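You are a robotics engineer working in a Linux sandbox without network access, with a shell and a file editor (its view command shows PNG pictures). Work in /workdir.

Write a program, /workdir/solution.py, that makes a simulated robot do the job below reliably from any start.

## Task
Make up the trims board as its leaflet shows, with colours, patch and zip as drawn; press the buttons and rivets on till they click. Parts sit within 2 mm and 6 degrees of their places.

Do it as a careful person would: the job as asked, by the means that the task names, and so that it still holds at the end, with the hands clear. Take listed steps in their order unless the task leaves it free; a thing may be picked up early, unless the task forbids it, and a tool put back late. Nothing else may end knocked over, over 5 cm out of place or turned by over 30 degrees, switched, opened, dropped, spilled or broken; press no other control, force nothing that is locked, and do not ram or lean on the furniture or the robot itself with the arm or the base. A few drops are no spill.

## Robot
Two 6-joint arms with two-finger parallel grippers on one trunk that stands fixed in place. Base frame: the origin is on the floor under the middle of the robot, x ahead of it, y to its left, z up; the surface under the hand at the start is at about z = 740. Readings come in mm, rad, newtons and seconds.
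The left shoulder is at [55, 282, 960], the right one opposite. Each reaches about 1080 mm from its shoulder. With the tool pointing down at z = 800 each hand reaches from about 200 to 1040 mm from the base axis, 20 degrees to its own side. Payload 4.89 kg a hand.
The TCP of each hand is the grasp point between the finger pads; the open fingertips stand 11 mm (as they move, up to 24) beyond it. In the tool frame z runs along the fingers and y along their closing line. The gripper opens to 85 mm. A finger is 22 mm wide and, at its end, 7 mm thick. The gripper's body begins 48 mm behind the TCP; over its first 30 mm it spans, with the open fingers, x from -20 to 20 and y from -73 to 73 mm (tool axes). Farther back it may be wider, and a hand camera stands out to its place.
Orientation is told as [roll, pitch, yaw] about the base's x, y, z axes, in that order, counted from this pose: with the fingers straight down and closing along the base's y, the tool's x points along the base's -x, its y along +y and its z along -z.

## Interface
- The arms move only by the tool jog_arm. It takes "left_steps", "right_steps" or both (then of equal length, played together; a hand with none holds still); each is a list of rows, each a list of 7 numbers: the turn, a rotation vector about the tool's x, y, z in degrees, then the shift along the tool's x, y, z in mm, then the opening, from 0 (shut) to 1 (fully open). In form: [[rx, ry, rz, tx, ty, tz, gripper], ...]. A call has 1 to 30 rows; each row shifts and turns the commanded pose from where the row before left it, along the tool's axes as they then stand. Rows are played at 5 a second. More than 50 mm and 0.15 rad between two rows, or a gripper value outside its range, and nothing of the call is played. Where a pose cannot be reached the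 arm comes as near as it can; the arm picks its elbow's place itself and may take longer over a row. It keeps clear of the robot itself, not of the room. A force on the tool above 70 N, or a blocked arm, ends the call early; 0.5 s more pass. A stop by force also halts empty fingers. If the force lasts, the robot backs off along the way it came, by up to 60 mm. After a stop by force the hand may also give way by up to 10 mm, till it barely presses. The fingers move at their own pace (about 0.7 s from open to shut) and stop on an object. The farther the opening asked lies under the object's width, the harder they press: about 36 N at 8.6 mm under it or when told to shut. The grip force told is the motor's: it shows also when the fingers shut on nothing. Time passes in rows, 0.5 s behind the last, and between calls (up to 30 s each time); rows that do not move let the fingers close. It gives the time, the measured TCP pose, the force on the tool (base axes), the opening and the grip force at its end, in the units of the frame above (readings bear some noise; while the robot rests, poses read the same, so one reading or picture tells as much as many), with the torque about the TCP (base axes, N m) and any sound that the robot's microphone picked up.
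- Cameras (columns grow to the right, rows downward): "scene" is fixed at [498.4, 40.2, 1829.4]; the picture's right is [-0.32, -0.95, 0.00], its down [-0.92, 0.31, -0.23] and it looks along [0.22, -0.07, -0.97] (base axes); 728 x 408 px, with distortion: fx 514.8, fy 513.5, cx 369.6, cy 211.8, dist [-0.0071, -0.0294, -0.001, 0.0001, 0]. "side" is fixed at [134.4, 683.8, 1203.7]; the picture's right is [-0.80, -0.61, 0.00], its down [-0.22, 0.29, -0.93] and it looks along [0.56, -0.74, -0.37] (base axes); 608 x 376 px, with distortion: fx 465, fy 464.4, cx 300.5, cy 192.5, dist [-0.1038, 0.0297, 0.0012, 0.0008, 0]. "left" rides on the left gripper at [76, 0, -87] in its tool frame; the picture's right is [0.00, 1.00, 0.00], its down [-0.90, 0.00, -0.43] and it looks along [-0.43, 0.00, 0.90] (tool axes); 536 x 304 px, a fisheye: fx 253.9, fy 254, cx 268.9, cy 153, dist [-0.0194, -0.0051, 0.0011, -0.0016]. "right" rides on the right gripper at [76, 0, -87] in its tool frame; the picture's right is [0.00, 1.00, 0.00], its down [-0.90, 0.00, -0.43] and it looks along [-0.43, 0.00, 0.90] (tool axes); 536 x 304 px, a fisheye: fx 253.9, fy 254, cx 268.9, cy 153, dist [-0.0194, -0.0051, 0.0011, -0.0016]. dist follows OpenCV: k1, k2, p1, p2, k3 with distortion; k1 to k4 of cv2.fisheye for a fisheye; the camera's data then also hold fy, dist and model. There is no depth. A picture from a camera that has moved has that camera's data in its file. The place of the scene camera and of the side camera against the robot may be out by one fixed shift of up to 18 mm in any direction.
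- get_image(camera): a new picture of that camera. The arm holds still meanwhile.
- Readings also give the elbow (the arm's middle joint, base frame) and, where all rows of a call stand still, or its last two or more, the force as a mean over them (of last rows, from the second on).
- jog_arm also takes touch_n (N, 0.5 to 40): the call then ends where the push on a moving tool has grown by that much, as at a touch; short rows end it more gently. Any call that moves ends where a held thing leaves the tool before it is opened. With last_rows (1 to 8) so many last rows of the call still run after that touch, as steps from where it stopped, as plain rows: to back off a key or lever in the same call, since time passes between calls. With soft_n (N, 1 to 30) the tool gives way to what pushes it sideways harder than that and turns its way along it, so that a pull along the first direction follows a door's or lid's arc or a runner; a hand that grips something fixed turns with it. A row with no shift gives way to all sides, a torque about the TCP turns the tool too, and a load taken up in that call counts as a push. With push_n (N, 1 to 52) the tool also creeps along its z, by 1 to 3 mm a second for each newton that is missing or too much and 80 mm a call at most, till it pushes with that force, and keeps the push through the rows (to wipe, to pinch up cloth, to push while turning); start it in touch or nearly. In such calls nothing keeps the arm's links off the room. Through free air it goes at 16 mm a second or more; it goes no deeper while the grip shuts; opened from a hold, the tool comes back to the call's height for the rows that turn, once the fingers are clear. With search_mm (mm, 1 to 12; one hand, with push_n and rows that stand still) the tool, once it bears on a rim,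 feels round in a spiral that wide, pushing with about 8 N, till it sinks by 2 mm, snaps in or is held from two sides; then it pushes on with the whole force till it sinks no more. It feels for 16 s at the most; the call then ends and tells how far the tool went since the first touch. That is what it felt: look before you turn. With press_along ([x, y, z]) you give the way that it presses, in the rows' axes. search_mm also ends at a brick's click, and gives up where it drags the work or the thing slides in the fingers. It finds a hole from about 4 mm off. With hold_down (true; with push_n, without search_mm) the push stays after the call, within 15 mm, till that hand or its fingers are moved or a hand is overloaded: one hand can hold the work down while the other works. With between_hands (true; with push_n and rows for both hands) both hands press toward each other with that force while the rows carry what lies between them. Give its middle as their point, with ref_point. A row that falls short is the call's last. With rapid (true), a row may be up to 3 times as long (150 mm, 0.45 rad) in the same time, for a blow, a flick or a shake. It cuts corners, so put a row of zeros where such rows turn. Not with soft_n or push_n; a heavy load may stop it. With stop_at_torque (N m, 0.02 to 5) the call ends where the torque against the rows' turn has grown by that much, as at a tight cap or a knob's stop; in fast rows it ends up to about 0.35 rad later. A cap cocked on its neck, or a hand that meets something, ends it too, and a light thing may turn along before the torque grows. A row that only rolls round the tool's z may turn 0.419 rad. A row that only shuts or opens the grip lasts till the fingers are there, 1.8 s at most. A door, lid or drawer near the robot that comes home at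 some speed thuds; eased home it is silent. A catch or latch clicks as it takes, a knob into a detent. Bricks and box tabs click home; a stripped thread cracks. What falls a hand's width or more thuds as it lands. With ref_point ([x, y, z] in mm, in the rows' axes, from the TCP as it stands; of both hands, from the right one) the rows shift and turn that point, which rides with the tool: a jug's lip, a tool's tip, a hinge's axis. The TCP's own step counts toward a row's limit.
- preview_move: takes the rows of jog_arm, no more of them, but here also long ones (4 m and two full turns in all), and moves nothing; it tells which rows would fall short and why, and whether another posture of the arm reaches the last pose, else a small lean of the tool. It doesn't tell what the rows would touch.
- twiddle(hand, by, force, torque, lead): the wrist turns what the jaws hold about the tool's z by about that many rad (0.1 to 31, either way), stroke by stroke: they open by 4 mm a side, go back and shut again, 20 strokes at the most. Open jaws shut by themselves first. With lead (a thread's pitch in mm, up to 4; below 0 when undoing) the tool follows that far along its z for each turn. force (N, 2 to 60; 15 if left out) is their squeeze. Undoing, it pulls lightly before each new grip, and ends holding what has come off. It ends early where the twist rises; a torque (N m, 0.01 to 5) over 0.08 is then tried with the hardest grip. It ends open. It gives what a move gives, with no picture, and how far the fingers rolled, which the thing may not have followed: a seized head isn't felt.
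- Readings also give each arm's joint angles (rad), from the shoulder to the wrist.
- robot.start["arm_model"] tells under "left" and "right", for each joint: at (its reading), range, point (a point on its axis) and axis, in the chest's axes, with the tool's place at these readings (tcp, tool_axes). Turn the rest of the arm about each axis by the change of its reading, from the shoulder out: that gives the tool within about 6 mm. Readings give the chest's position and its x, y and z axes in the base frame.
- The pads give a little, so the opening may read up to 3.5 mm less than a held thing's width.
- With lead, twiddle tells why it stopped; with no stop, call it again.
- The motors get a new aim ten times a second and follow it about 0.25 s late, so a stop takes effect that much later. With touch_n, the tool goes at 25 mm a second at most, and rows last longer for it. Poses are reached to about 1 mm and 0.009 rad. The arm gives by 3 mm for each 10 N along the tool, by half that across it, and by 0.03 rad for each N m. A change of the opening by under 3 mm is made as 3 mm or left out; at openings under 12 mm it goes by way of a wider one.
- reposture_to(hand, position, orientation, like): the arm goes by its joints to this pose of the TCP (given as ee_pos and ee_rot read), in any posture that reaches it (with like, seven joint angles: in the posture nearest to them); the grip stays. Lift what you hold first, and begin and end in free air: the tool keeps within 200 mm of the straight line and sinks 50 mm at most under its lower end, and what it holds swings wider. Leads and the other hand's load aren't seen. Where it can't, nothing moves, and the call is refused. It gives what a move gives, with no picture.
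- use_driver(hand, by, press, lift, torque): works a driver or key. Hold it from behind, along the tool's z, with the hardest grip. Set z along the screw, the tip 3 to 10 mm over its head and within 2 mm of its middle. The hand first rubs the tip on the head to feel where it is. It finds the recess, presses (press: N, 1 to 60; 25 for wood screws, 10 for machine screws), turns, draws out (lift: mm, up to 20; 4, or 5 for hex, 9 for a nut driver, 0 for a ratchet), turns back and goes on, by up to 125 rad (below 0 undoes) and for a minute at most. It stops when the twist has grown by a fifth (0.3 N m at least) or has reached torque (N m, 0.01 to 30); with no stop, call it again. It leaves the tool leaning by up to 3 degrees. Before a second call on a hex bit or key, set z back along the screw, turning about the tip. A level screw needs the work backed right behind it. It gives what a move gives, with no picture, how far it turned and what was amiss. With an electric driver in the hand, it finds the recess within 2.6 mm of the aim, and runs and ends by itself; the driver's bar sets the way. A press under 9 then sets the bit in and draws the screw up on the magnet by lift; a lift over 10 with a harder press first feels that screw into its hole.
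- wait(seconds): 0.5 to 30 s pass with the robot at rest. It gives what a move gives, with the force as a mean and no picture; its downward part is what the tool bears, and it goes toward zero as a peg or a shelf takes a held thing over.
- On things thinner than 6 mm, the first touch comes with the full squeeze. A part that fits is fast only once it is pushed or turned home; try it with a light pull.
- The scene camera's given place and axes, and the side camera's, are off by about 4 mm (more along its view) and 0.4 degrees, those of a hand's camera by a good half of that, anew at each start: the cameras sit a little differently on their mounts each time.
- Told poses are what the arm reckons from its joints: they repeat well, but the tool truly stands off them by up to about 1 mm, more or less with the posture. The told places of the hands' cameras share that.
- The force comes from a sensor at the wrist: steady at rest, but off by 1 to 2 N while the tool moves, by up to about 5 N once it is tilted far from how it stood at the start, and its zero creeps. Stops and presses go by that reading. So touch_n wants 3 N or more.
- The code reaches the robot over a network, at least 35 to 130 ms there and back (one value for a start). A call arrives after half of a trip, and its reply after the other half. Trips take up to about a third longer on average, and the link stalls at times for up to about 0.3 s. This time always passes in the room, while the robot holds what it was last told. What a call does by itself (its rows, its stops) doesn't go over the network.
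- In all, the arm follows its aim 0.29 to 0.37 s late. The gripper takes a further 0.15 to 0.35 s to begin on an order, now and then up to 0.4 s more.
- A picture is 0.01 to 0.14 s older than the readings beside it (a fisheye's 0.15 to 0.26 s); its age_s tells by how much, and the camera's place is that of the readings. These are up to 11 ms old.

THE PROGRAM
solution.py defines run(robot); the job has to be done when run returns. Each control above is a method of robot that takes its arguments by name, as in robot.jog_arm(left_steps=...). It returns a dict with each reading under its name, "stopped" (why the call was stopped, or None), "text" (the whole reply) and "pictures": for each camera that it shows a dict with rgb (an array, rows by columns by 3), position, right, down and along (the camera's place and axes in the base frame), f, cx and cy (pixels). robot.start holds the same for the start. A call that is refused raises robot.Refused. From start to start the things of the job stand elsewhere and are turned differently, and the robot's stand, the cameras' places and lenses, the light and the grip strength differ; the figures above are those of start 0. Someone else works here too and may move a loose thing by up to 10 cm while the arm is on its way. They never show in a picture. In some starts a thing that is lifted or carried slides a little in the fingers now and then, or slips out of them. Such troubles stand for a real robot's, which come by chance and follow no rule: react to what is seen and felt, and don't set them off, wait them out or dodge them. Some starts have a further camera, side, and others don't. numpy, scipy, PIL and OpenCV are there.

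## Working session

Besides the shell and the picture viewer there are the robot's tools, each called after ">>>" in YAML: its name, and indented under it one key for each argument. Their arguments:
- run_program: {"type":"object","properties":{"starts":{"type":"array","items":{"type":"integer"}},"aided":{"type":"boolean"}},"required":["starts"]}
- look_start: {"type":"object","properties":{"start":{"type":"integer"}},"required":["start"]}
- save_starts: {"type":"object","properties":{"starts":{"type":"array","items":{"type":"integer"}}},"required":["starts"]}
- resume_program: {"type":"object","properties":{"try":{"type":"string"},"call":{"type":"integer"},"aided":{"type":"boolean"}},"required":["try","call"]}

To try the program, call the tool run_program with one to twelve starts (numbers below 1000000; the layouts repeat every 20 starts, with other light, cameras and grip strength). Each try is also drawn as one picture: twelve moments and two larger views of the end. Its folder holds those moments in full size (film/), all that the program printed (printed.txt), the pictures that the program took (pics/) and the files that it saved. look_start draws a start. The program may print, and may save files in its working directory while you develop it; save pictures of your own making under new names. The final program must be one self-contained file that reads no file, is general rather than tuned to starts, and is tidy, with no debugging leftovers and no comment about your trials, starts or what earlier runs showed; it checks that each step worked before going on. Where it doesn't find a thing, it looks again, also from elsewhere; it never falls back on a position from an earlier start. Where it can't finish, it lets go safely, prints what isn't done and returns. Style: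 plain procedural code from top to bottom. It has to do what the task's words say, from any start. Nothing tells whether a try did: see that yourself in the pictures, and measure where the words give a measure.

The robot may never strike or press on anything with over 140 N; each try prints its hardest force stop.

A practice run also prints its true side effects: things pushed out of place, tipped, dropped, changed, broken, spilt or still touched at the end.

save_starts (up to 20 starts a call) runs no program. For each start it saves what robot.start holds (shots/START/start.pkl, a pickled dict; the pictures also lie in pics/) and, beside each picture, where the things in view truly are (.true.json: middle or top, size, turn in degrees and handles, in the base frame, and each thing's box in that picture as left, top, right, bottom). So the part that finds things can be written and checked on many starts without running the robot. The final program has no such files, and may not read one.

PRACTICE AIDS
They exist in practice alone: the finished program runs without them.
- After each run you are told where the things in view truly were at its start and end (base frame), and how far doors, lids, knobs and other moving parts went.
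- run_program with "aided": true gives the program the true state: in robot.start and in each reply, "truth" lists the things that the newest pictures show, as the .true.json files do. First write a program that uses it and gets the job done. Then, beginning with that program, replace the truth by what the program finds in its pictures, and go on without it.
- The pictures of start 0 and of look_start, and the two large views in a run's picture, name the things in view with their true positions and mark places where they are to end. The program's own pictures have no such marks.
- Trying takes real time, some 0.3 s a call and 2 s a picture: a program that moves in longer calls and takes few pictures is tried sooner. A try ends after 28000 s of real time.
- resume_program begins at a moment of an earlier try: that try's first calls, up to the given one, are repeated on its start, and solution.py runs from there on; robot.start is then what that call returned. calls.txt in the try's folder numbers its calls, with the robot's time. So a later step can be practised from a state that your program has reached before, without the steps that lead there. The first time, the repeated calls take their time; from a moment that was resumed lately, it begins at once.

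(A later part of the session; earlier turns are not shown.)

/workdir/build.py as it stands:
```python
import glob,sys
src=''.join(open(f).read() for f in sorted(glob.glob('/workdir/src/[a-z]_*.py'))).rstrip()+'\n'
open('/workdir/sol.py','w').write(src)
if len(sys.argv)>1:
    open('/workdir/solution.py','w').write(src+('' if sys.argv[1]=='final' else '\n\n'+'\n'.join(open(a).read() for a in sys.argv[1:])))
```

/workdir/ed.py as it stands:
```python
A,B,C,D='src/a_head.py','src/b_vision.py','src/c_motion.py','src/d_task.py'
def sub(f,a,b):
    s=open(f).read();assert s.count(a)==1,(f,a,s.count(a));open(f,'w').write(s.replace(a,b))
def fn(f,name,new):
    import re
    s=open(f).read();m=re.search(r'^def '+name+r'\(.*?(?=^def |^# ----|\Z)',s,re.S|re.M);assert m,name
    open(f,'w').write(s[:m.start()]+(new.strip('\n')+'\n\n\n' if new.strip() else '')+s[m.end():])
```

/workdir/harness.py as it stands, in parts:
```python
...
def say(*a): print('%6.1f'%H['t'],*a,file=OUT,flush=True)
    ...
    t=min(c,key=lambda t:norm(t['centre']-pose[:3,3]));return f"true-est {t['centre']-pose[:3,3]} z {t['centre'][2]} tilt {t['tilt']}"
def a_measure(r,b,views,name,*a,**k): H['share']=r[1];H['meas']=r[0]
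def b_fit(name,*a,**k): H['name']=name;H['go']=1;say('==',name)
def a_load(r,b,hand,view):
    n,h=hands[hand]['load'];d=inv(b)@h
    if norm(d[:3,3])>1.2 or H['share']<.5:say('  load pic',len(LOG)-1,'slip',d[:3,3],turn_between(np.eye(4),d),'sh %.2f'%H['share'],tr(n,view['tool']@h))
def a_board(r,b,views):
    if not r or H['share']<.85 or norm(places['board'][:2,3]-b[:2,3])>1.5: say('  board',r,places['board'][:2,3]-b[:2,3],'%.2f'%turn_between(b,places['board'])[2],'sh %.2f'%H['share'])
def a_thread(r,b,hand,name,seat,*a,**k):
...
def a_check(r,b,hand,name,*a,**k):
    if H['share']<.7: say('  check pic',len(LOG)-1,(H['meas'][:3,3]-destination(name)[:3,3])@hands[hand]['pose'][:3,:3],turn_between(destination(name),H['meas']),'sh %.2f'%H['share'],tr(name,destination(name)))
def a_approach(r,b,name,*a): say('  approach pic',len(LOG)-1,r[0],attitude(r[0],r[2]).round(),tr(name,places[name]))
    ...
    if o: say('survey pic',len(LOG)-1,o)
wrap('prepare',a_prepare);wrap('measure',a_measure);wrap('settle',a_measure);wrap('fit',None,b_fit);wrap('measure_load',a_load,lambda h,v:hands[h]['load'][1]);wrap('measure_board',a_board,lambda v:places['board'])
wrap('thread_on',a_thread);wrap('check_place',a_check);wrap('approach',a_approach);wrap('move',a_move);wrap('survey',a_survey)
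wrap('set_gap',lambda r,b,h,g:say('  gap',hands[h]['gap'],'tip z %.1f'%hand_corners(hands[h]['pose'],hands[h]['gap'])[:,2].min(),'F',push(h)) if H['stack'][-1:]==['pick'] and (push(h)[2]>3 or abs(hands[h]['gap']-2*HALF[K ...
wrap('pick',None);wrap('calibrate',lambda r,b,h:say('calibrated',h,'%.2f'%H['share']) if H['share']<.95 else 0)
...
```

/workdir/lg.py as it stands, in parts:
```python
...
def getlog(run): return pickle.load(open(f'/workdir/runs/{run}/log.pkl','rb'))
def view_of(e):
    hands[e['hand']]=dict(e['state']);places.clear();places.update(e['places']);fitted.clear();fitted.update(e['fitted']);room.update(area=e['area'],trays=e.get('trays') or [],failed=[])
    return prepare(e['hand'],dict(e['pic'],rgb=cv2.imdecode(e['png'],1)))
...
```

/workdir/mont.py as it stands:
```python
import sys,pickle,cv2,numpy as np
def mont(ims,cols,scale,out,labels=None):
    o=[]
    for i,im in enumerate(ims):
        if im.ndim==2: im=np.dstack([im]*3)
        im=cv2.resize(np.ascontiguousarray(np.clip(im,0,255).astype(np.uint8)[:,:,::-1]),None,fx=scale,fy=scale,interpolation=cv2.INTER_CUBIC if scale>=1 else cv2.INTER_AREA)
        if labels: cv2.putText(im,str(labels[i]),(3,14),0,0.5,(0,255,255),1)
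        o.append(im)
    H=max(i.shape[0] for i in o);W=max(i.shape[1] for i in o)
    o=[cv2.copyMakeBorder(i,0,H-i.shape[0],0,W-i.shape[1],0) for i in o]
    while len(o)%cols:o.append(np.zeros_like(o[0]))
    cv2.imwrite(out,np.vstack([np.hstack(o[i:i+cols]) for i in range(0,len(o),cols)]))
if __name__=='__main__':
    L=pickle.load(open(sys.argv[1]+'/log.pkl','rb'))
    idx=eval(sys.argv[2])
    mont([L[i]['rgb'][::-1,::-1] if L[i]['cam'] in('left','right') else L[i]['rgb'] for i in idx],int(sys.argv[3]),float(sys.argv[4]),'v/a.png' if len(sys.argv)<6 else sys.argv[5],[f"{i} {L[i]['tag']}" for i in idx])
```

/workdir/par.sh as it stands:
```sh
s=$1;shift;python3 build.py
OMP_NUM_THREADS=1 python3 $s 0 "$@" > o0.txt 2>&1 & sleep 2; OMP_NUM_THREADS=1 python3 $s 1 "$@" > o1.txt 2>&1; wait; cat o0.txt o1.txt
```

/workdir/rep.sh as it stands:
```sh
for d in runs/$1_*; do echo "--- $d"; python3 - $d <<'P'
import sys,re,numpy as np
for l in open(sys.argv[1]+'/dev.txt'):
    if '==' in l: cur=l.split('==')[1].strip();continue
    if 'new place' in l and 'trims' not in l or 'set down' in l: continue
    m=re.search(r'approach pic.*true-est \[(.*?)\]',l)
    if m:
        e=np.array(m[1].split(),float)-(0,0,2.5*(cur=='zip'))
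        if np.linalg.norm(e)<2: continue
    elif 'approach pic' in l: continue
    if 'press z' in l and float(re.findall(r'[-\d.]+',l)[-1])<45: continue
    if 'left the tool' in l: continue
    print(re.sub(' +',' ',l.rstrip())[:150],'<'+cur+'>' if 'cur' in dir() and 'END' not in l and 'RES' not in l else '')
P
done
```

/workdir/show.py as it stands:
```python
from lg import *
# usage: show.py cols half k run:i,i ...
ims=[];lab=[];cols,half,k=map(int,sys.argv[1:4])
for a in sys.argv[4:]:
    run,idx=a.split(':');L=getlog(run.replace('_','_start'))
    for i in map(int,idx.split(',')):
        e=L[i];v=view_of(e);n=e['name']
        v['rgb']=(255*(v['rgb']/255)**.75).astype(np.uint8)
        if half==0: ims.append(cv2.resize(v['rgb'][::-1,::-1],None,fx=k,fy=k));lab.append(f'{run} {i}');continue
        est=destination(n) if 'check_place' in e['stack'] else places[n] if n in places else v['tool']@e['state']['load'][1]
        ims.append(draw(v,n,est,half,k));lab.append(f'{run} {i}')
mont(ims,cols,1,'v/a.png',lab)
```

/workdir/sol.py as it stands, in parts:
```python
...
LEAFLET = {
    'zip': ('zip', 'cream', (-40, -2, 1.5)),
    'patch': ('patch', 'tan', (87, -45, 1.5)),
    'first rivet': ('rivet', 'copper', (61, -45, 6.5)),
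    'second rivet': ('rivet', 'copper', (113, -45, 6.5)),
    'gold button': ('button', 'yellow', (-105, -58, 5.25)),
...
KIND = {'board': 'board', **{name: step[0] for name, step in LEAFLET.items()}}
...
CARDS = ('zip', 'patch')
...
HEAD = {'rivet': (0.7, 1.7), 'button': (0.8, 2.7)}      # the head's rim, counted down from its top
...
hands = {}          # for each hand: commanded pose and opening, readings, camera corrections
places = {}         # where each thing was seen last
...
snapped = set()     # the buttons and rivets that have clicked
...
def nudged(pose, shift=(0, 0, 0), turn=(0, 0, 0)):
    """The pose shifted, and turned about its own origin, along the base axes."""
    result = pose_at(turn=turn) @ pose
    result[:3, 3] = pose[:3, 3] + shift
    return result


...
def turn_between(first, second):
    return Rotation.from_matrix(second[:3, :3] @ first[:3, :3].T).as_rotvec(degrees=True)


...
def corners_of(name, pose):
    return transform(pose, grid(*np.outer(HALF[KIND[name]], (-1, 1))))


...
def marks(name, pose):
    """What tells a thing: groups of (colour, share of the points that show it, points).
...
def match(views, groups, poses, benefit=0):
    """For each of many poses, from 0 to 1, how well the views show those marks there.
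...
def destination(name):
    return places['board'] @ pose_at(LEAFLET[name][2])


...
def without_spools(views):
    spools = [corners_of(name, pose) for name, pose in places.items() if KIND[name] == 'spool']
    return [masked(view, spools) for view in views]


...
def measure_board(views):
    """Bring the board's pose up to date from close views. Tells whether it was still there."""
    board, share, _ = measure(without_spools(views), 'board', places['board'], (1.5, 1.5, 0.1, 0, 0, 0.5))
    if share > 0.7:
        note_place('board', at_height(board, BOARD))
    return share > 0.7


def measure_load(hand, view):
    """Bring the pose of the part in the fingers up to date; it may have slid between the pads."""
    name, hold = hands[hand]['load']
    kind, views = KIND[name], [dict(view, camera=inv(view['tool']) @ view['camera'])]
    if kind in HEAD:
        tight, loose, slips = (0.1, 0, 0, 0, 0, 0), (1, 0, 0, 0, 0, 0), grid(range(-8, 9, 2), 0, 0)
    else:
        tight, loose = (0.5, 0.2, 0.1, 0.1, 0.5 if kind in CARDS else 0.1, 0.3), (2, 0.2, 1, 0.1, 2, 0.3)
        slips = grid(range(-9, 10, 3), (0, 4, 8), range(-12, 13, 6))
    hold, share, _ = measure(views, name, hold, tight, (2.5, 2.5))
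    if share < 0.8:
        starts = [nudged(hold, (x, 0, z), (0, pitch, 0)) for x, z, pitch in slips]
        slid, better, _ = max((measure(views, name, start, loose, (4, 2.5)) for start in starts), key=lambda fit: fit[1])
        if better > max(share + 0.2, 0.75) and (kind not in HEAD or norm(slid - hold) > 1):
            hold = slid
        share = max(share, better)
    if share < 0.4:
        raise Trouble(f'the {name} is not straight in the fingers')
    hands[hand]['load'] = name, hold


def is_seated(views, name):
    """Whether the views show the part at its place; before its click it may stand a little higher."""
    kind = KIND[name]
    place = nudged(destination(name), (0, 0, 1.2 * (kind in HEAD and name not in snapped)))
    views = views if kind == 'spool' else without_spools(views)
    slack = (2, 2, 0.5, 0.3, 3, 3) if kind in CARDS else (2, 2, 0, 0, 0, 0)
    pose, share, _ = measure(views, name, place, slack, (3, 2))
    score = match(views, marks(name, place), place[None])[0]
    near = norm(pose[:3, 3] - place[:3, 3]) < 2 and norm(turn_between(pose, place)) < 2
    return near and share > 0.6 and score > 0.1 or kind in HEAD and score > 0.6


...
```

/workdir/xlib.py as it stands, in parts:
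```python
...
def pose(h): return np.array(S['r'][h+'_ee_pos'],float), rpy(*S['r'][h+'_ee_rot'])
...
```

>>> run_program:
  starts: [40,42,43,44,45,46,47,48,49,50]
  aided: true

```text
start 40: the program ran to its end; ended at 683 s after 381 calls; force stops 0; side effects: none; picture: runs/023_start40/film.png
truly, at the start (base frame, mm): trims board middle [654.0, -29.0, 761.0], turned 92.0 degrees; sample spool middle [778.0, -370.0, 775.0], turned 149.0 degrees; sample spool middle [671.0, -209.0, 775.0], turned 98.0 degrees; sample spool middle [639.0, -368.0, 755.0], turned 90.0 degrees; waist patch middle [676.0, 242.0, 758.0], turned -106.0 degrees; zip card middle [723.0, -291.0, 761.0], turned -86.0 degrees; tack button middle [774.0, 240.0, 761.0], turned -106.0 degrees; tack button middle [801.0, 337.0, 761.0], turned -106.0 degrees; tack button middle [761.0, 192.0, 761.0], turned -106.0 degrees; tack button middle [788.0, 288.0, 761.0], turned -106.0 degrees; patch rivet middle [710.0, 362.0, 759.0], turned -106.0 degrees; patch rivet middle [698.0, 319.0, 759.0], turned -106.0 degrees; button board middle [728.0, 279.0, 749.0], turned -106.0 degrees; spool board middle [768.0, -288.0, 750.0], turned -86.0 degrees
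truly, at the end (base frame, mm): trims board middle [654.0, -29.0, 761.0], turned 92.0 degrees; sample spool middle [601.0, -129.0, 781.0], turned 41.0 degrees; sample spool middle [598.0, -71.0, 781.0], turned -40.0 degrees; sample spool middle [597.0, -13.0, 781.0], turned 107.0 degrees; waist patch middle [695.0, 59.0, 755.0], turned 92.0 degrees; zip card middle [657.0, -68.0, 758.0], turned 93.0 degrees; tack button middle [716.0, -132.0, 759.0], turned -152.0 degrees; tack button middle [714.0, -90.0, 759.0], turned -153.0 degrees; tack button middle [713.0, -48.0, 759.0], turned -153.0 degrees; tack button middle [711.0, -6.0, 759.0], turned -40.0 degrees; patch rivet middle [697.0, 34.0, 761.0], turned -54.0 degrees; patch rivet middle [695.0, 86.0, 761.0], turned -43.0 degrees; button board middle [728.0, 279.0, 749.0], turned -106.0 degrees; spool board middle [768.0, -288.0, 750.0], turned -86.0 degrees
Looking again: the left hand lost its part.
Not done: patch

start 42: the program ran to its end; ended at 648 s after 369 calls; force stops 0; side effects: none; picture: runs/023_start42/film.png
truly, at the start (base frame, mm): trims board middle [674.0, 48.0, 761.0], turned -14.0 degrees; sample spool middle [810.0, -290.0, 775.0], turned 129.0 degrees; sample spool middle [773.0, -125.0, 775.0], turned 150.0 degrees; sample spool middle [720.0, -200.0, 775.0], turned 107.0 degrees; waist patch middle [653.0, 336.0, 758.0], turned -107.0 degrees; zip card middle [665.0, -210.0, 761.0], turned -82.0 degrees; tack button middle [751.0, 332.0, 761.0], turned -107.0 degrees; tack button middle [781.0, 427.0, 761.0], turned -107.0 degrees; tack button middle [736.0, 284.0, 761.0], turned -107.0 degrees; tack button middle [766.0, 380.0, 761.0], turned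 -107.0 degrees; patch rivet middle [690.0, 456.0, 759.0], turned -107.0 degrees; patch rivet middle [677.0, 413.0, 759.0], turned -107.0 degrees; button board middle [706.0, 372.0, 749.0], turned -107.0 degrees; spool board middle [710.0, -204.0, 750.0], turned -82.0 degrees; tension bar leaflet middle [954.0, 295.0, 873.0], turned -90.0 degrees; trims board leaflet middle [954.0, -145.0, 873.0], turned -90.0 degrees
truly, at the end (base frame, mm): trims board middle [674.0, 48.0, 761.0], turned -14.0 degrees; sample spool middle [593.0, 127.0, 781.0], turned -105.0 degrees; sample spool middle [649.0, 113.0, 781.0], turned -95.0 degrees; sample spool middle [705.0, 98.0, 781.0], turned 143.0 degrees; waist patch middle [747.0, -17.0, 755.0], turned -15.0 degrees; zip card middle [634.0, 56.0, 758.0], turned -14.0 degrees; tack button middle [558.0, 17.0, 759.0], turned 98.0 degrees; tack button middle [599.0, 7.0, 759.0], turned 105.0 degrees; tack button middle [639.0, -4.0, 759.0], turned 100.0 degrees; tack button middle [680.0, -14.0, 759.0], turned -152.0 degrees; patch rivet middle [772.0, -24.0, 761.0], turned -131.0 degrees; patch rivet middle [722.0, -11.0, 761.0], turned -146.0 degrees; button board middle [706.0, 372.0, 749.0], turned -107.0 degrees
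The trims board is made up.

start 43: the program ran to its end; ended at 664 s after 376 calls; force stops 0; side effects: none; picture: runs/023_start43/film.png
truly, at the start (base frame, mm): trims board middle [690.0, -95.0, 761.0], turned 3.0 degrees; sample spool middle [843.0, -271.0, 755.0], turned -34.0 degrees; sample spool middle [864.0, -375.0, 775.0], turned 53.0 degrees; sample spool middle [829.0, -449.0, 775.0], turned 122.0 degrees; waist patch middle [749.0, 85.0, 758.0], turned -79.0 degrees; zip card middle [723.0, -359.0, 761.0], turned -128.0 degrees; tack button middle [837.0, 129.0, 761.0], turned -79.0 degrees; tack button middle [817.0, 227.0, 761.0], turned -79.0 degrees; tack button middle [847.0, 80.0, 761.0], turned -79.0 degrees; tack button middle [827.0, 178.0, 761.0], turned -79.0 degrees; patch rivet middle [724.0, 208.0, 759.0], turned -79.0 degrees; patch rivet middle [733.0, 164.0, 759.0], turned -79.0 degrees; button board middle [778.0, 142.0, 749.0], turned -79.0 degrees; spool board middle [759.0, -387.0, 750.0], turned -128.0 degrees
truly, at the end (base frame, mm): trims board middle [690.0, -95.0, 761.0], turned 3.0 degrees; sample spool middle [590.0, -43.0, 781.0], turned -120.0 degrees; sample spool middle [648.0, -40.0, 781.0], turned -175.0 degrees; sample spool middle [706.0, -37.0, 781.0], turned 174.0 degrees; waist patch middle [779.0, -135.0, 755.0], turned 3.0 degrees; zip card middle [650.0, -99.0, 758.0], turned 3.0 degrees; tack button middle [588.0, -158.0, 759.0], turned 143.0 degrees; tack button middle [630.0, -156.0, 759.0], turned 144.0 degrees; tack button middle [672.0, -154.0, 759.0], turned 144.0 degrees; tack button middle [714.0, -152.0, 759.0], turned -106.0 degrees; patch rivet middle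 [753.0, -137.0, 761.0], turned -106.0 degrees; patch rivet middle [805.0, -134.0, 761.0], turned -76.0 degrees; spool board middle [759.0, -387.0, 750.0], turned -128.0 degrees
The trims board is made up.

start 44: the program ran to its end; ended at 610 s after 358 calls; force stops 0; side effects: none; picture: runs/023_start44/film.png
truly, at the start (base frame, mm): trims board middle [757.0, 44.0, 761.0], turned 11.0 degrees; sample spool middle [859.0, -335.0, 775.0], turned -160.0 degrees; sample spool middle [781.0, -308.0, 775.0], turned -167.0 degrees; sample spool middle [719.0, -161.0, 775.0], turned 58.0 degrees; waist patch middle [785.0, 229.0, 758.0], turned -86.0 degrees; zip card middle [755.0, -217.0, 761.0], turned -106.0 degrees; tack button middle [878.0, 261.0, 761.0], turned -86.0 degrees; tack button middle [871.0, 360.0, 761.0], turned -86.0 degrees; tack button middle [882.0, 211.0, 761.0], turned -86.0 degrees; tack button middle [875.0, 310.0, 761.0], turned -86.0 degrees; patch rivet middle [776.0, 353.0, 759.0], turned -86.0 degrees; patch rivet middle [780.0, 308.0, 759.0], turned -86.0 degrees; spool board middle [798.0, -230.0, 750.0], turned -106.0 degrees; button board middle [822.0, 281.0, 749.0], turned -86.0 degrees; trims board leaflet middle [1054.0, -195.0, 873.0], turned -90.0 degrees
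truly, at the end (base frame, mm): trims board middle [758.0, 44.0, 761.0], turned 11.0 degrees; sample spool middle [651.0, 82.0, 781.0], turned -9.0 degrees; sample spool middle [708.0, 93.0, 781.0], turned -26.0 degrees; sample spool middle [764.0, 104.0, 781.0], turned 120.0 degrees; waist patch middle [851.0, 16.0, 755.0], turned 11.0 degrees; zip card middle [718.0, 34.0, 758.0], turned 11.0 degrees; tack button middle [665.0, -33.0, 759.0], turned 146.0 degrees; tack button middle [706.0, -25.0, 759.0], turned 145.0 degrees; tack button middle [748.0, -17.0, 759.0], turned 145.0 degrees; tack button middle [789.0, -9.0, 759.0], turned -106.0 degrees; patch rivet middle [826.0, 11.0, 761.0], turned -105.0 degrees; patch rivet middle [877.0, 21.0, 761.0], turned -85.0 degrees
The trims board is made up.

start 45: the program ran to its end; ended at 619 s after 371 calls; force stops 0; side effects: none; picture: runs/023_start45/film.png
truly, at the start (base frame, mm): trims board middle [760.0, -32.0, 761.0], turned -151.0 degrees; sample spool middle [862.0, -345.0, 775.0], turned -91.0 degrees; sample spool middle [914.0, -242.0, 775.0], turned -93.0 degrees; sample spool middle [911.0, -307.0, 775.0], turned -93.0 degrees; waist patch middle [817.0, 190.0, 758.0], turned -92.0 degrees; zip card middle [816.0, -302.0, 761.0], turned -93.0 degrees; tack button middle [913.0, 212.0, 761.0], turned -92.0 degrees; tack button middle [916.0, 312.0, 761.0], turned -92.0 degrees; tack button middle [912.0, 163.0, 761.0], turned -92.0 degrees; tack button middle [914.0, 262.0, 761.0], turned -92.0 degrees; patch rivet middle [821.0, 315.0, 759.0], turned -92.0 degrees; patch rivet middle [820.0, 270.0, 759.0], turned -92.0 degrees; button board middle [859.0,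 239.0, 749.0], turned -92.0 degrees; spool board middle [861.0, -304.0, 750.0], turned -93.0 degrees
truly, at the end (base frame, mm): trims board middle [758.0, -32.0, 761.0], turned -151.0 degrees; sample spool middle [872.0, -33.0, 781.0], turned -93.0 degrees; sample spool middle [821.0, -62.0, 781.0], turned -114.0 degrees; sample spool middle [770.0, -90.0, 781.0], turned 177.0 degrees; waist patch middle [661.0, -35.0, 755.0], turned -151.0 degrees; zip card middle [793.0, -10.0, 758.0], turned -151.0 degrees; tack button middle [822.0, 70.0, 759.0], turned -42.0 degrees; tack button middle [785.0, 50.0, 759.0], turned -22.0 degrees; tack button middle [748.0, 29.0, 759.0], turned -22.0 degrees; tack button middle [712.0, 9.0, 759.0], turned -23.0 degrees; patch rivet middle [683.0, -22.0, 761.0], turned 88.0 degrees; patch rivet middle [638.0, -48.0, 761.0], turned 107.0 degrees
The trims board is made up.

start 46: the program ran to its end; ended at 611 s after 356 calls; force stops 0; side effects: none; picture: runs/023_start46/film.png
truly, at the start (base frame, mm): trims board middle [755.0, 71.0, 761.0], turned 7.0 degrees; sample spool middle [884.0, -246.0, 775.0], turned 4.0 degrees; sample spool middle [800.0, -153.0, 775.0], turned -55.0 degrees; sample spool middle [807.0, -235.0, 775.0], turned -115.0 degrees; waist patch middle [786.0, 326.0, 758.0], turned -82.0 degrees; zip card middle [752.0, -233.0, 761.0], turned -69.0 degrees; tack button middle [877.0, 364.0, 761.0], turned -82.0 degrees; tack button middle [863.0, 463.0, 761.0], turned -82.0 degrees; tack button middle [884.0, 314.0, 761.0], turned -82.0 degrees; tack button middle [870.0, 413.0, 761.0], turned -82.0 degrees; patch rivet middle [769.0, 449.0, 759.0], turned -82.0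 degrees; patch rivet middle [775.0, 405.0, 759.0], turned -82.0 degrees; spool board middle [794.0, -217.0, 750.0], turned -69.0 degrees; button board middle [819.0, 381.0, 749.0], turned -82.0 degrees
truly, at the end (base frame, mm): trims board middle [755.0, 71.0, 761.0], turned 7.0 degrees; sample spool middle [651.0, 114.0, 781.0], turned 151.0 degrees; sample spool middle [708.0, 123.0, 781.0], turned 82.0 degrees; sample spool middle [765.0, 130.0, 781.0], turned -58.0 degrees; waist patch middle [847.0, 37.0, 755.0], turned 8.0 degrees; zip card middle [715.0, 64.0, 758.0], turned 7.0 degrees; tack button middle [658.0, -1.0, 759.0], turned 145.0 degrees; tack button middle [700.0, 5.0, 759.0], turned 146.0 degrees; tack button middle [742.0, 10.0, 759.0], turned 147.0 degrees; tack button middle [783.0, 16.0, 759.0], turned -104.0 degrees; patch rivet middle [873.0, 41.0, 761.0], turned -84.0 degrees; patch rivet middle [821.0, 34.0, 761.0], turned -104.0 degrees
The trims board is made up.

start 47: the program ran to its end; ended at 693 s after 400 calls; force stops 0; side effects: none; picture: runs/023_start47/film.png
truly, at the start (base frame, mm): trims board middle [708.0, -64.0, 761.0], turned -13.0 degrees; sample spool middle [865.0, -492.0, 755.0], turned 4.0 degrees; sample spool middle [871.0, -369.0, 775.0], turned -176.0 degrees; sample spool middle [760.0, -218.0, 755.0], turned 166.0 degrees; waist patch middle [778.0, 138.0, 758.0], turned -94.0 degrees; zip card middle [785.0, -350.0, 761.0], turned -90.0 degrees; tack button middle [875.0, 156.0, 761.0], turned -94.0 degrees; tack button middle [882.0, 256.0, 761.0], turned -94.0 degrees; tack button middle [871.0, 106.0, 761.0], turned -94.0 degrees; tack button middle [878.0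, 206.0, 761.0], turned -94.0 degrees; patch rivet middle [787.0, 262.0, 759.0], turned -94.0 degrees; patch rivet middle [784.0, 217.0, 759.0], turned -94.0 degrees
truly, at the end (base frame, mm): trims board middle [708.0, -64.0, 761.0], turned -13.0 degrees; sample spool middle [626.0, 13.0, 781.0], turned -113.0 degrees; sample spool middle [682.0, 1.0, 781.0], turned -69.0 degrees; sample spool middle [738.0, -12.0, 781.0], turned -116.0 degrees; waist patch middle [783.0, -127.0, 755.0], turned -13.0 degrees; zip card middle [669.0, -57.0, 758.0], turned -13.0 degrees; tack button middle [593.0, -97.0, 759.0], turned 113.0 degrees; tack button middle [634.0, -107.0, 759.0], turned 111.0 degrees; tack button middle [675.0, -116.0, 759.0], turned 112.0 degrees; tack button middle [716.0, -125.0, 759.0], turned -137.0 degrees; patch rivet middle [758.0, -121.0, 761.0], turned -137.0 degrees; patch rivet middle [809.0, -133.0, 761.0], turned -107.0 degrees
The trims board is made up.

start 48: the program ran to its end; ended at 622 s after 362 calls; force stops 0; side effects: none; picture: runs/023_start48/film.png
truly, at the start (base frame, mm): trims board middle [721.0, -77.0, 761.0], turned 171.0 degrees; sample spool middle [861.0, -444.0, 775.0], turned 104.0 degrees; sample spool middle [918.0, -287.0, 767.0], turned 48.0 degrees; sample spool middle [809.0, -422.0, 775.0], turned 111.0 degrees; waist patch middle [793.0, 113.0, 758.0], turned -83.0 degrees; zip card middle [762.0, -438.0, 761.0], turned -83.0 degrees; tack button middle [885.0, 148.0, 761.0], turned -83.0 degrees; tack button middle [874.0, 248.0, 761.0], turned -83.0 degrees; tack button middle [891.0, 99.0, 761.0], turned -83.0 degrees; tack button middle [879.0, 198.0, 761.0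], turned -83.0 degrees; patch rivet middle [779.0, 237.0, 759.0], turned -83.0 degrees; patch rivet middle [784.0, 192.0, 759.0], turned -83.0 degrees; spool board middle [806.0, -432.0, 750.0], turned -83.0 degrees; trims board leaflet middle [1054.0, -345.0, 873.0], turned -90.0 degrees; button board middle [827.0, 167.0, 749.0], turned -83.0 degrees
truly, at the end (base frame, mm): trims board middle [721.0, -77.0, 761.0], turned 171.0 degrees; sample spool middle [810.0, -149.0, 781.0], turned 76.0 degrees; sample spool middle [752.0, -140.0, 781.0], turned -11.0 degrees; sample spool middle [694.0, -131.0, 781.0], turned -19.0 degrees; waist patch middle [643.0, -20.0, 755.0], turned 171.0 degrees; zip card middle [761.0, -81.0, 758.0], turned 171.0 degrees; tack button middle [834.0, -36.0, 759.0], turned -73.0 degrees; tack button middle [793.0, -30.0, 759.0], turned -52.0 degrees; tack button middle [751.0, -23.0, 759.0], turned -52.0 degrees; tack button middle [710.0, -17.0, 759.0], turned 47.0 degrees; patch rivet middle [617.0, -15.0, 761.0], turned 48.0 degrees; patch rivet middle [668.0, -23.0, 761.0], turned 49.0 degrees; spool board middle [806.0, -432.0, 750.0], turned -83.0 degrees
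The trims board is made up.

start 49: the program ran to its end; ended at 781 s after 455 calls; force stops 0; side effects: none; picture: runs/023_start49/film.png
truly, at the start (base frame, mm): trims board middle [693.0, -138.0, 761.0], turned -95.0 degrees; sample spool middle [635.0, -443.0, 755.0], turned 88.0 degrees; sample spool middle [831.0, -362.0, 775.0], turned -93.0 degrees; sample spool middle [689.0, -338.0, 775.0], turned 107.0 degrees; waist patch middle [729.0, 83.0, 758.0], turned -80.0 degrees; zip card middle [732.0, -421.0, 761.0], turned -93.0 degrees; tack button middle [818.0, 125.0, 761.0], turned -80.0 degrees; tack button middle [800.0, 223.0, 761.0], turned -80.0 degrees; tack button middle [827.0, 76.0, 761.0], turned -80.0 degrees; tack button middle [809.0, 174.0, 761.0], turned -80.0 degrees; patch rivet middle [707.0, 206.0, 759.0], turned -80.0 degrees; patch rivet middle [715.0, 162.0, 759.0], turned -80.0 degrees; spool board middle [777.0, -424.0, 750.0], turned -93.0 degrees; trims board leaflet middle [1006.0, -359.0, 873.0], turned -88.0 degrees; button board middle [759.0, 140.0, 749.0], turned -80.0 degrees
truly, at the end (base frame, mm): trims board middle [694.0, -138.0, 761.0], turned -95.0 degrees; sample spool middle [759.0, -45.0, 781.0], turned 51.0 degrees; sample spool middle [754.0, -103.0, 781.0], turned -59.0 degrees; sample spool middle [749.0, -161.0, 781.0], turned 73.0 degrees; waist patch middle [642.0, -220.0, 755.0], turned -95.0 degrees; zip card middle [695.0, -98.0, 758.0], turned -95.0 degrees; tack button middle [645.0, -28.0, 759.0], turned 26.0 degrees; tack button middle [641.0, -70.0, 759.0], turned 46.0 degrees; tack button middle [638.0, -112.0, 759.0], turned 45.0 degrees; tack button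 middle [634.0, -154.0, 759.0], turned 156.0 degrees; patch rivet middle [639.0, -246.0, 761.0], turned 174.0 degrees; patch rivet middle [643.0, -195.0, 761.0], turned 155.0 degrees; spool board middle [777.0, -424.0, 750.0], turned -93.0 degrees
Looking again: the left hand lost its part.
The trims board is made up.

start 50: the program ran to its end; ended at 688 s after 388 calls; force stops 0; side effects: none; picture: runs/023_start50/film.png
truly, at the start (base frame, mm): trims board middle [598.0, 40.0, 761.0], turned -2.0 degrees; sample spool middle [535.0, -265.0, 755.0], turned 95.0 degrees; sample spool middle [708.0, -203.0, 775.0], turned -111.0 degrees; sample spool middle [605.0, -124.0, 755.0], turned 173.0 degrees; waist patch middle [579.0, 246.0, 758.0], turned -91.0 degrees; zip card middle [641.0, -266.0, 761.0], turned -96.0 degrees; tack button middle [674.0, 269.0, 761.0], turned -91.0 degrees; tack button middle [677.0, 369.0, 761.0], turned -91.0 degrees; tack button middle [673.0, 219.0, 761.0], turned -91.0 degrees; tack button middle [675.0, 319.0, 761.0], turned -91.0 degrees; patch rivet middle [582.0, 371.0, 759.0], turned -91.0 degrees; patch rivet middle [581.0, 326.0, 759.0], turned -91.0 degrees; button board middle [620.0, 295.0, 749.0], turned -91.0 degrees; spool board middle [686.0, -271.0, 750.0], turned -96.0 degrees; trims board leaflet middle [911.0, -208.0, 873.0], turned -90.0 degrees
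truly, at the end (base frame, mm): trims board middle [598.0, 40.0, 761.0], turned -2.0 degrees; sample spool middle [503.0, 101.0, 781.0], turned 37.0 degrees; sample spool middle [561.0, 99.0, 781.0], turned 18.0 degrees; sample spool middle [618.0, 96.0, 781.0], turned -24.0 degrees; waist patch middle [683.0, -7.0, 755.0], turned -2.0 degrees; zip card middle [559.0, 39.0, 758.0], turned -2.0 degrees; tack button middle [492.0, -14.0, 759.0], turned 127.0 degrees; tack button middle [534.0, -16.0, 759.0], turned 127.0 degrees; tack button middle [576.0, -17.0, 759.0], turned 127.0 degrees; tack button middle [618.0, -18.0, 759.0], turned -134.0 degrees; patch rivet middle [658.0, -7.0, 761.0], turned -123.0 degrees; patch rivet middle [710.0, -8.0, 761.0], turned -104.0 degrees; button board middle [620.0, 295.0, 749.0], turned -91.0 degrees; spool board middle [686.0, -271.0, 750.0], turned -96.0 degrees
The trims board is made up.
```

```bash
cd /workdir; bash rep.sh 023
```

```text
--- runs/023_start40
 295.9 load pic 39 slip [-0. 0. 0.] [0. 0. 0.] sh 0.12 true-est [ 0.2 -0. 0.3] z 777.0 tilt 0 <gold button>
 350.8 load pic 45 slip [-0. 0. 0.] [0. 0. 0.] sh 0.08 true-est [-0.3 0.2 0. ] z 777.0 tilt 0 <silver button>
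 454.2 TROUBLE move the left hand lost its part pic 56 <red button>
 664.5 NOT seated patch sh 0.88 pic 80 <green spool>
 678.0 NOT seated patch sh 0.99 pic 83 <green spool>
 682.6 RESULT ok 
 682.6 END cpu 32 pics 84 ['patch'] 
--- runs/023_start42
 86.1 board True [0.8 1.4] 0.07 sh 1.00 <zip>
 305.1 check pic 40 [ 0.2 -0.1 -1.2] [0. 0. 0.] sh 0.62 true-est [0.1 0.7 1.8] z 761.0 tilt 0 <gold button>
 323.9 check pic 41 [ 0.1 -0.3 0. ] [0. 0. 0.] sh 0.65 true-est [-0. 0.6 -0.2] z 759.0 tilt 0 <gold button>
 355.8 load pic 45 slip [0. 0. 0.] [0. 0. 0.] sh 0.23 true-est [-0.9 0.3 1. ] z 778.0 tilt 0 <silver button>
 366.9 check pic 46 [-0.2 -0.1 -1.2] [0. 0. 0.] sh 0.60 true-est [-1. 0.1 1.8] z 761.0 tilt 0 <silver button>
 384.1 check pic 47 [ 0.3 -0.5 -0. ] [0. 0. 0.] sh 0.60 true-est [ 0.3 0.9 -0.2] z 759.0 tilt 0 <silver button>
 531.7 load pic 62 slip [-0.2 -0.1 -0. ] [-0. 0. -0.] sh 0.22 true-est [-0.7 -0.7 -0.6] z 856.0 tilt 0 <yellow spool>
 605.5 gap 30.3 tip z 780.6 F [0.5 0.3 0.4] <green spool>
 648.0 RESULT ok 
 648.0 END cpu 28 pics 78 [] 
--- runs/023_start43
 184.6 load pic 27 slip [-0. 0. 0.] [0. 0. 0.] sh 0.37 true-est [ 0. -0. 0.] z 775.0 tilt 0 <first rivet>
 236.7 load pic 33 slip [1.1 0. 0.2] [0. 0. 0.] sh 0.45 true-est [-0.8 0.1 0.2] z 776.0 tilt 0 <second rivet>
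 290.2 board True [ 0.2 -1.6] 0.04 sh 1.00 <gold button>
 319.0 check pic 41 [ 0. -0. -0.] [0. 0. 0.] sh 0.65 true-est [-0.2 -0.6 -0.2] z 759.0 tilt 0 <gold button>
 360.2 check pic 46 [ 0.4 0.2 -1.2] [0. 0. 0.] sh 0.67 true-est [-0.3 -0.3 1.8] z 761.0 tilt 0 <silver button>
 374.2 check pic 47 [ 0.5 -0.2 0. ] [0. 0. 0.] sh 0.60 true-est [-0.6 -0.5 -0.2] z 759.0 tilt 0 <silver button>
 663.8 RESULT ok 
 663.8 END cpu 41 pics 80 [] 
--- runs/023_start44
 168.6 load pic 27 slip [-0. 0. 0.] [0. 0. 0.] sh 0.24 true-est [-0.2 -0.2 0. ] z 775.0 tilt 1 <first rivet>
 220.8 load pic 33 slip [0. 0. 0.] [0. 0. 0.] sh 0.10 true-est [ 0. -0.2 0.6] z 776.0 tilt 1 <second rivet>
 278.4 load pic 39 slip [-0. 0. 0.] [0. 0. 0.] sh 0.15 true-est [ 0. 0.1 -0.3] z 777.0 tilt 0 <gold button>
 289.3 check pic 40 [ 0.1 0.2 -1.2] [0. 0. 0.] sh 0.67 true-est [-0.1 0.2 1.8] z 761.0 tilt 0 <gold button>
 303.4 check pic 41 [-0.1 -0. 0. ] [0. 0. 0.] sh 0.62 true-est [-0.2 -0.5 -0.2] z 759.0 tilt 0 <gold button>
 333.3 load pic 45 slip [-0. 0. 0.] [0. 0. 0.] sh 0.08 true-est [-0.1 0.6 0.1] z 776.0 tilt 0 <silver button>
 344.1 check pic 46 [ 0.3 0.2 -1.2] [0. 0. 0.] sh 0.67 true-est [ 0.6 -0.5 1.8] z 761.0 tilt 0 <silver button>
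 358.2 check pic 47 [0.2 0. 0. ] [0. 0. 0.] sh 0.67 true-est [-0.4 -0.2 -0.2] z 759.0 tilt 0 <silver button>
 388.0 load pic 51 slip [-0. 0. 0.] [0. 0. 0.] sh 0.15 true-est [ 0.3 -0.3 0.6] z 777.0 tilt 0 <black button>
 494.2 load pic 62 slip [ 0.1 0. -0. ] [ 0. -0. 0.] sh 0.14 true-est [-0.1 0.1 0.3] z 857.0 tilt 1 <yellow spool>
 609.7 RESULT ok 
 609.7 END cpu 25 pics 78 [] 
--- runs/023_start45
 175.7 load pic 27 slip [-1.6 0. 0. ] [0. 0. 0.] sh 0.45 true-est [-0.9 0.1 0.6] z 776.0 tilt 0 <first rivet>
 243.6 check pic 34 [ 0.1 0.1 -1.2] [0. 0. 0.] sh 0.65 true-est [ 0.2 -0.2 1.5] z 762.0 tilt 0 <second rivet>
 257.7 check pic 35 [-2.1 0.2 0. ] [0. 0. 0.] sh 0.65 true-est [ 0.1 -0.1 0.5] z 761.0 tilt 0 <second rivet>
 339.6 load pic 45 slip [0. 0. 0.] [0. 0. 0.] sh 0.17 true-est [-0.2 -0.2 0.4] z 777.0 tilt 0 <silver button>
 483.3 nearby moved 52.2 pic 61 true-est [-1. 0.9 -0.5] z 775.0 tilt 0 zz 1.00 <yellow spool>
 601.1 NOT seated patch sh 1.00 pic 79 <green spool>
 619.2 RESULT ok 
 619.2 END cpu 29 pics 86 [] 
--- runs/023_start46
 176.8 load pic 27 slip [-0. 0. 0.] [0. 0. 0.] sh 0.38 true-est [ 0.5 -0.4 0.2] z 776.0 tilt 0 <first rivet>
 292.4 check pic 40 [ 0.4 -0. -1.2] [0. 0. 0.] sh 0.67 true-est [0.2 0.3 1.8] z 761.0 tilt 0 <gold button>
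 307.2 check pic 41 [ 0.1 -0. 0. ] [0. 0. 0.] sh 0.60 true-est [-0.2 -0.5 -0.2] z 759.0 tilt 0 <gold button>
 336.7 load pic 45 slip [-0. 0. 0.] [0. 0. 0.] sh 0.15 true-est [-0.4 -0.3 -0.1] z 776.0 tilt 0 <silver button>
 347.6 check pic 46 [ 0.4 0.1 -1.2] [0. 0. 0.] sh 0.58 true-est [0.1 0.1 1.8] z 761.0 tilt 0 <silver button>
 362.1 check pic 47 [ 0.5 -0.2 0. ] [0. 0. 0.] sh 0.58 true-est [ 0.2 0. -0.2] z 759.0 tilt 0 <silver button>
 610.8 RESULT ok 
 610.8 END cpu 35 pics 78 [] 
--- runs/023_start47
 292.8 load pic 39 slip [-0. 0. 0.] [0. 0. 0.] sh 0.15 true-est [-0.2 0.2 0.3] z 778.0 tilt 1 <gold button>
 303.3 check pic 40 [ 0.4 -0.1 -1.2] [0. 0. 0.] sh 0.65 true-est [-0.6 0.1 1.8] z 761.0 tilt 0 <gold button>
 317.7 check pic 41 [ 0.1 -0.2 -0. ] [0. 0. 0.] sh 0.58 true-est [-0.6 0.2 -0.2] z 759.0 tilt 0 <gold button>
 347.9 load pic 45 slip [-0. 0. 0.] [0. 0. 0.] sh 0.11 true-est [-0.8 0.3 0.4] z 776.0 tilt 4 <silver button>
 358.0 check pic 46 [ 0.8 0.3 -1.2] [0. 0. 0.] sh 0.56 true-est [-0.4 -0.8 1.8] z 761.0 tilt 0 <silver button>
 371.7 check pic 47 [ 0.6 -0.1 0. ] [0. 0. 0.] sh 0.58 true-est [-0.6 -0.7 -0.2] z 759.0 tilt 0 <silver button>
 402.0 load pic 51 slip [0. 0. 0.] [0. 0. 0.] sh 0.00 true-est [-1. 0.2 -0.2] z 776.0 tilt 4 <black button>
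 455.0 load pic 57 slip [0. 0. 0.] [0. 0. 0.] sh 0.19 true-est [-0.6 0.4 -0.3] z 776.0 tilt 0 <red button>
 548.7 board True [-1.2 -1. ] 0.07 sh 1.00 <yellow spool>
 692.5 RESULT ok 
 692.5 END cpu 38 pics 82 [] 
--- runs/023_start48
 122.0 approach pic 20 left [ -2. -2. -84.] true-est [-0.2 2.3 0.5] z 758.0 tilt 0 <patch>
 240.1 load pic 33 slip [0. 0. 0.] [0. 0. 0.] sh 0.37 true-est [ 0.5 0.8 -0.3] z 775.0 tilt 0 <second rivet>
 622.0 RESULT ok 
 622.0 END cpu 30 pics 81 [] 
--- runs/023_start49
 127.8 TROUBLE move the left hand lost its part pic 20 <patch>
 326.6 check pic 44 [-0.4 -0.4 0. ] [0. 0. 0.] sh 0.65 true-est [-1.2 0.4 0.5] z 761.0 tilt 0 <first rivet>
 383.1 check pic 50 [ 0.2 -0.7 0. ] [0. 0. 0.] sh 0.60 true-est [-0.6 0.3 0.5] z 761.0 tilt 0 <second rivet>
 410.9 load pic 54 slip [-0. 0. 0.] [0. 0. 0.] sh 0.09 true-est [-1. -1.5 -0.2] z 777.0 tilt 1 <gold button>
 468.3 load pic 60 slip [-0. 0. 0.] [0. 0. 0.] sh 0.12 true-est [-0.7 -0.6 0.2] z 777.0 tilt 1 <silver button>
 584.5 load pic 72 slip [0. 0. 0.] [0. 0. 0.] sh 0.12 true-est [-0.1 -0.3 0. ] z 777.0 tilt 0 <red button>
 741.1 gap 30.4 tip z 780.8 F [-0.2 0.1 0.2] <green spool>
 770.0 NOT seated second rivet sh 0.55 pic 94 <green spool>
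 780.9 RESULT ok 
 780.9 END cpu 66 pics 98 [] 
--- runs/023_start50
 224.4 load pic 33 slip [0. 0. 0.] [0. 0. 0.] sh 0.45 true-est [-0.7 0.3 0.3] z 776.0 tilt 0 <second rivet>
 279.2 load pic 39 slip [-0. 0. 0.] [0. 0. 0.] sh 0.19 true-est [ 0.2 -0.1 0.4] z 777.0 tilt 0 <gold button>
 303.7 check pic 41 [-0.5 0.2 0. ] [0. 0. 0.] sh 0.69 true-est [ 0.4 -0.2 -0.2] z 759.0 tilt 0 <gold button>
 334.3 load pic 45 slip [0. 0. 0.] [0. 0. 0.] sh 0.25 true-est [ 0.5 0.3 -0.5] z 776.0 tilt 0 <silver button>
 345.1 check pic 46 [-0.7 0.3 -1.2] [0. 0. 0.] sh 0.67 true-est [ 0.5 -0.6 1.8] z 761.0 tilt 0 <silver button>
 443.6 load pic 57 slip [-0. 0. 0.] [0. 0. 0.] sh 0.08 true-est [-0.8 0.5 -0.3] z 776.0 tilt 1 <red button>
 647.2 gap 30.4 tip z 773.3 F [-0.5 -0.2 0.2] <green spool>
 687.8 RESULT ok 
 687.8 END cpu 28 pics 82 [] 
```

```bash
cd /workdir && cat > t22.py <<'E'
from lg import *
# margins of is_seated and measure_load in logged views
M=[];_m=sol.measure
def m(*a,**k):
    r=_m(*a,**k);M.append(r);return r
sol.measure=m
def seat(r,i,V,n,snap):
    snapped.clear()
    if snap: snapped.add(n)
    del M[:];ok=is_seated(V,n);pose,share,_=M[-1]
    place=nudged(destination(n),(0,0,1.2*(KIND[n] in HEAD and not snap)));W=V if KIND[n]=='spool' else without_spools(V)
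    g=np.array([match(W,[g],place[None])[0] for g in marks(n,place)]);sc=g.prod();d=norm(pose[:3,3]-place[:3,3])
    if not ok or not(share>.68 and sc>.25 and d<1.5 or KIND[n] in HEAD and sc>.72): print(r[:3]+r[9:],i,n,ok,'sh %.2f d %.1f'%(share,d),g)
for r in sorted(sum([glob.glob('runs/'+a) for a in sys.argv[2:]],[]))[int(sys.argv[1])::2]:
    r=r[5:];L=getlog(r);done=0
    for i,e in enumerate(L):
        n=e['name']
        if 'check_place' in e['stack']:
            V=[view_of(e)];measure_board(V);seat(r,i,V,n,'press_home' in e['stack'])
        elif 'check_all' in e['stack'] and not done:
            done=1;V=[view_of(x) for x in L[i:i+3]];measure_board(V)
            for n in LEAFLET: seat(r,'all',V,n,1)
        elif e['stack'][-1:]==['line_up']:
            v=view_of(e)
            if KIND[n] in HEAD and v['tool'][2,3]>830: continue
            del M[:]
            try: measure_load(e['hand'],v)
            except Trouble: pass
            s=max(x[1] for x in M)
            if s<.62: print(r[:3]+r[9:],i,n,'LOAD %.2f %.2f'%(M[0][1],s))
E
bash par.sh t22.py '023*'
```

```text
02340 all patch False sh 0.88 d 0.2 [1.   1.   0.93 0.91]
02345 all patch False sh 1.00 d 0.3 [0.   1.   0.94 1.  ]
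02345 all second rivet False sh 0.00 d 0.0 [0. 1. 0.]
02349 50 second rivet True sh 0.60 d 0.7 [0.54 0.91 0.99]
02349 all second rivet False sh 0.55 d 0.8 [0.75 0.82 0.91]
02344 40 gold button True sh 0.67 d 0.2 [0.71 1.   1.  ]
02344 41 gold button True sh 0.62 d 0.1 [0.65 1.   1.  ]
02344 45 silver button LOAD 0.62 0.62
02346 33 second rivet LOAD 0.60 0.60
02346 45 silver button LOAD 0.54 0.54
02348 all second rivet False sh 0.00 d 0.0 [0. 1. 0.]
02350 33 second rivet LOAD 0.62 0.62
02350 45 silver button LOAD 0.48 0.56
02350 all green spool True sh 0.68 d 0.4 [1.   0.97 1.   1.   1.  ]
```

```bash
cd /workdir && rm -f v/a.png && python3 show.py 4 36 4 023_46:33,45 023_50:33,45 023_44:40,41 023_49:50 023_47:46
```

```text
(no output)
```

View /workdir/v/a.png

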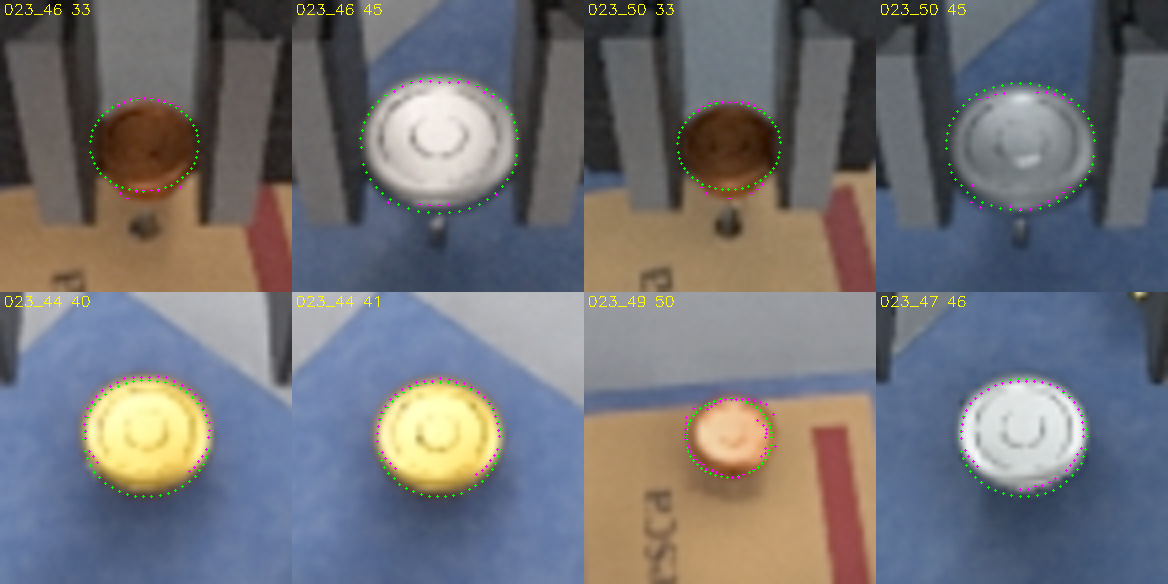

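```bash
cd /workdir && python3 - <<'E'
from ed import *
sub(D,"    near = norm(pose[:3, 3] - place[:3, 3]) < 2 and norm(turn_between(pose, place)) < 2\n","    near = norm(corners_of(name, pose) - corners_of(name, place), axis=1).max() < (3 if kind in CARDS else 2)\n")
sub(D,"    if share < 0.4:","    if share < 0.3:")
s=open('harness.py').read()
s=s.replace("def a_measure(r,b,views,name,*a,**k): H['share']=r[1];H['meas']=r[0]","def a_measure(r,b,views,name,*a,**k): H['share']=r[1];H['meas']=r[0];H['max']=max(H.get('max',0),r[1])")
s=s.replace("if norm(d[:3,3])>1.2 or H['share']<.5:","if norm(d[:3,3])>2 or H['max']<.5:").replace("turn_between(np.eye(4),d),'sh %.2f'%H['share']","turn_between(np.eye(4),d),'sh %.2f'%H['max']")
s=s.replace("lambda h,v:hands[h]['load'][1]","lambda h,v:(H.update(max=0),hands[h]['load'][1])[1]")
s=s.replace("if H['share']<.7: say('  check","if H['share']<(.52 if KIND[name] in HEAD else .7): say('  check").replace("norm(places['board'][:2,3]-b[:2,3])>1.5","norm(places['board'][:2,3]-b[:2,3])>2.2")
s=s.replace("[1])>1.5) else None)","[1])>2) else None)")
open('harness.py','w').write(s)
E
bash par.sh t22.py '023*' | grep -v LOAD; python3 build.py harness.py
```

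```text
02345 all patch False sh 1.00 d 0.3 [0.   1.   0.94 1.  ]
02345 all second rivet False sh 0.00 d 0.0 [0. 1. 0.]
02349 50 second rivet True sh 0.60 d 0.7 [0.54 0.91 0.99]
02349 all second rivet False sh 0.55 d 0.8 [0.75 0.82 0.91]
02344 40 gold button True sh 0.67 d 0.2 [0.71 1.   1.  ]
02344 41 gold button True sh 0.62 d 0.1 [0.65 1.   1.  ]
02348 all second rivet False sh 0.00 d 0.0 [0. 1. 0.]
02350 all green spool True sh 0.68 d 0.4 [1.   0.97 1.   1.   1.  ]
```

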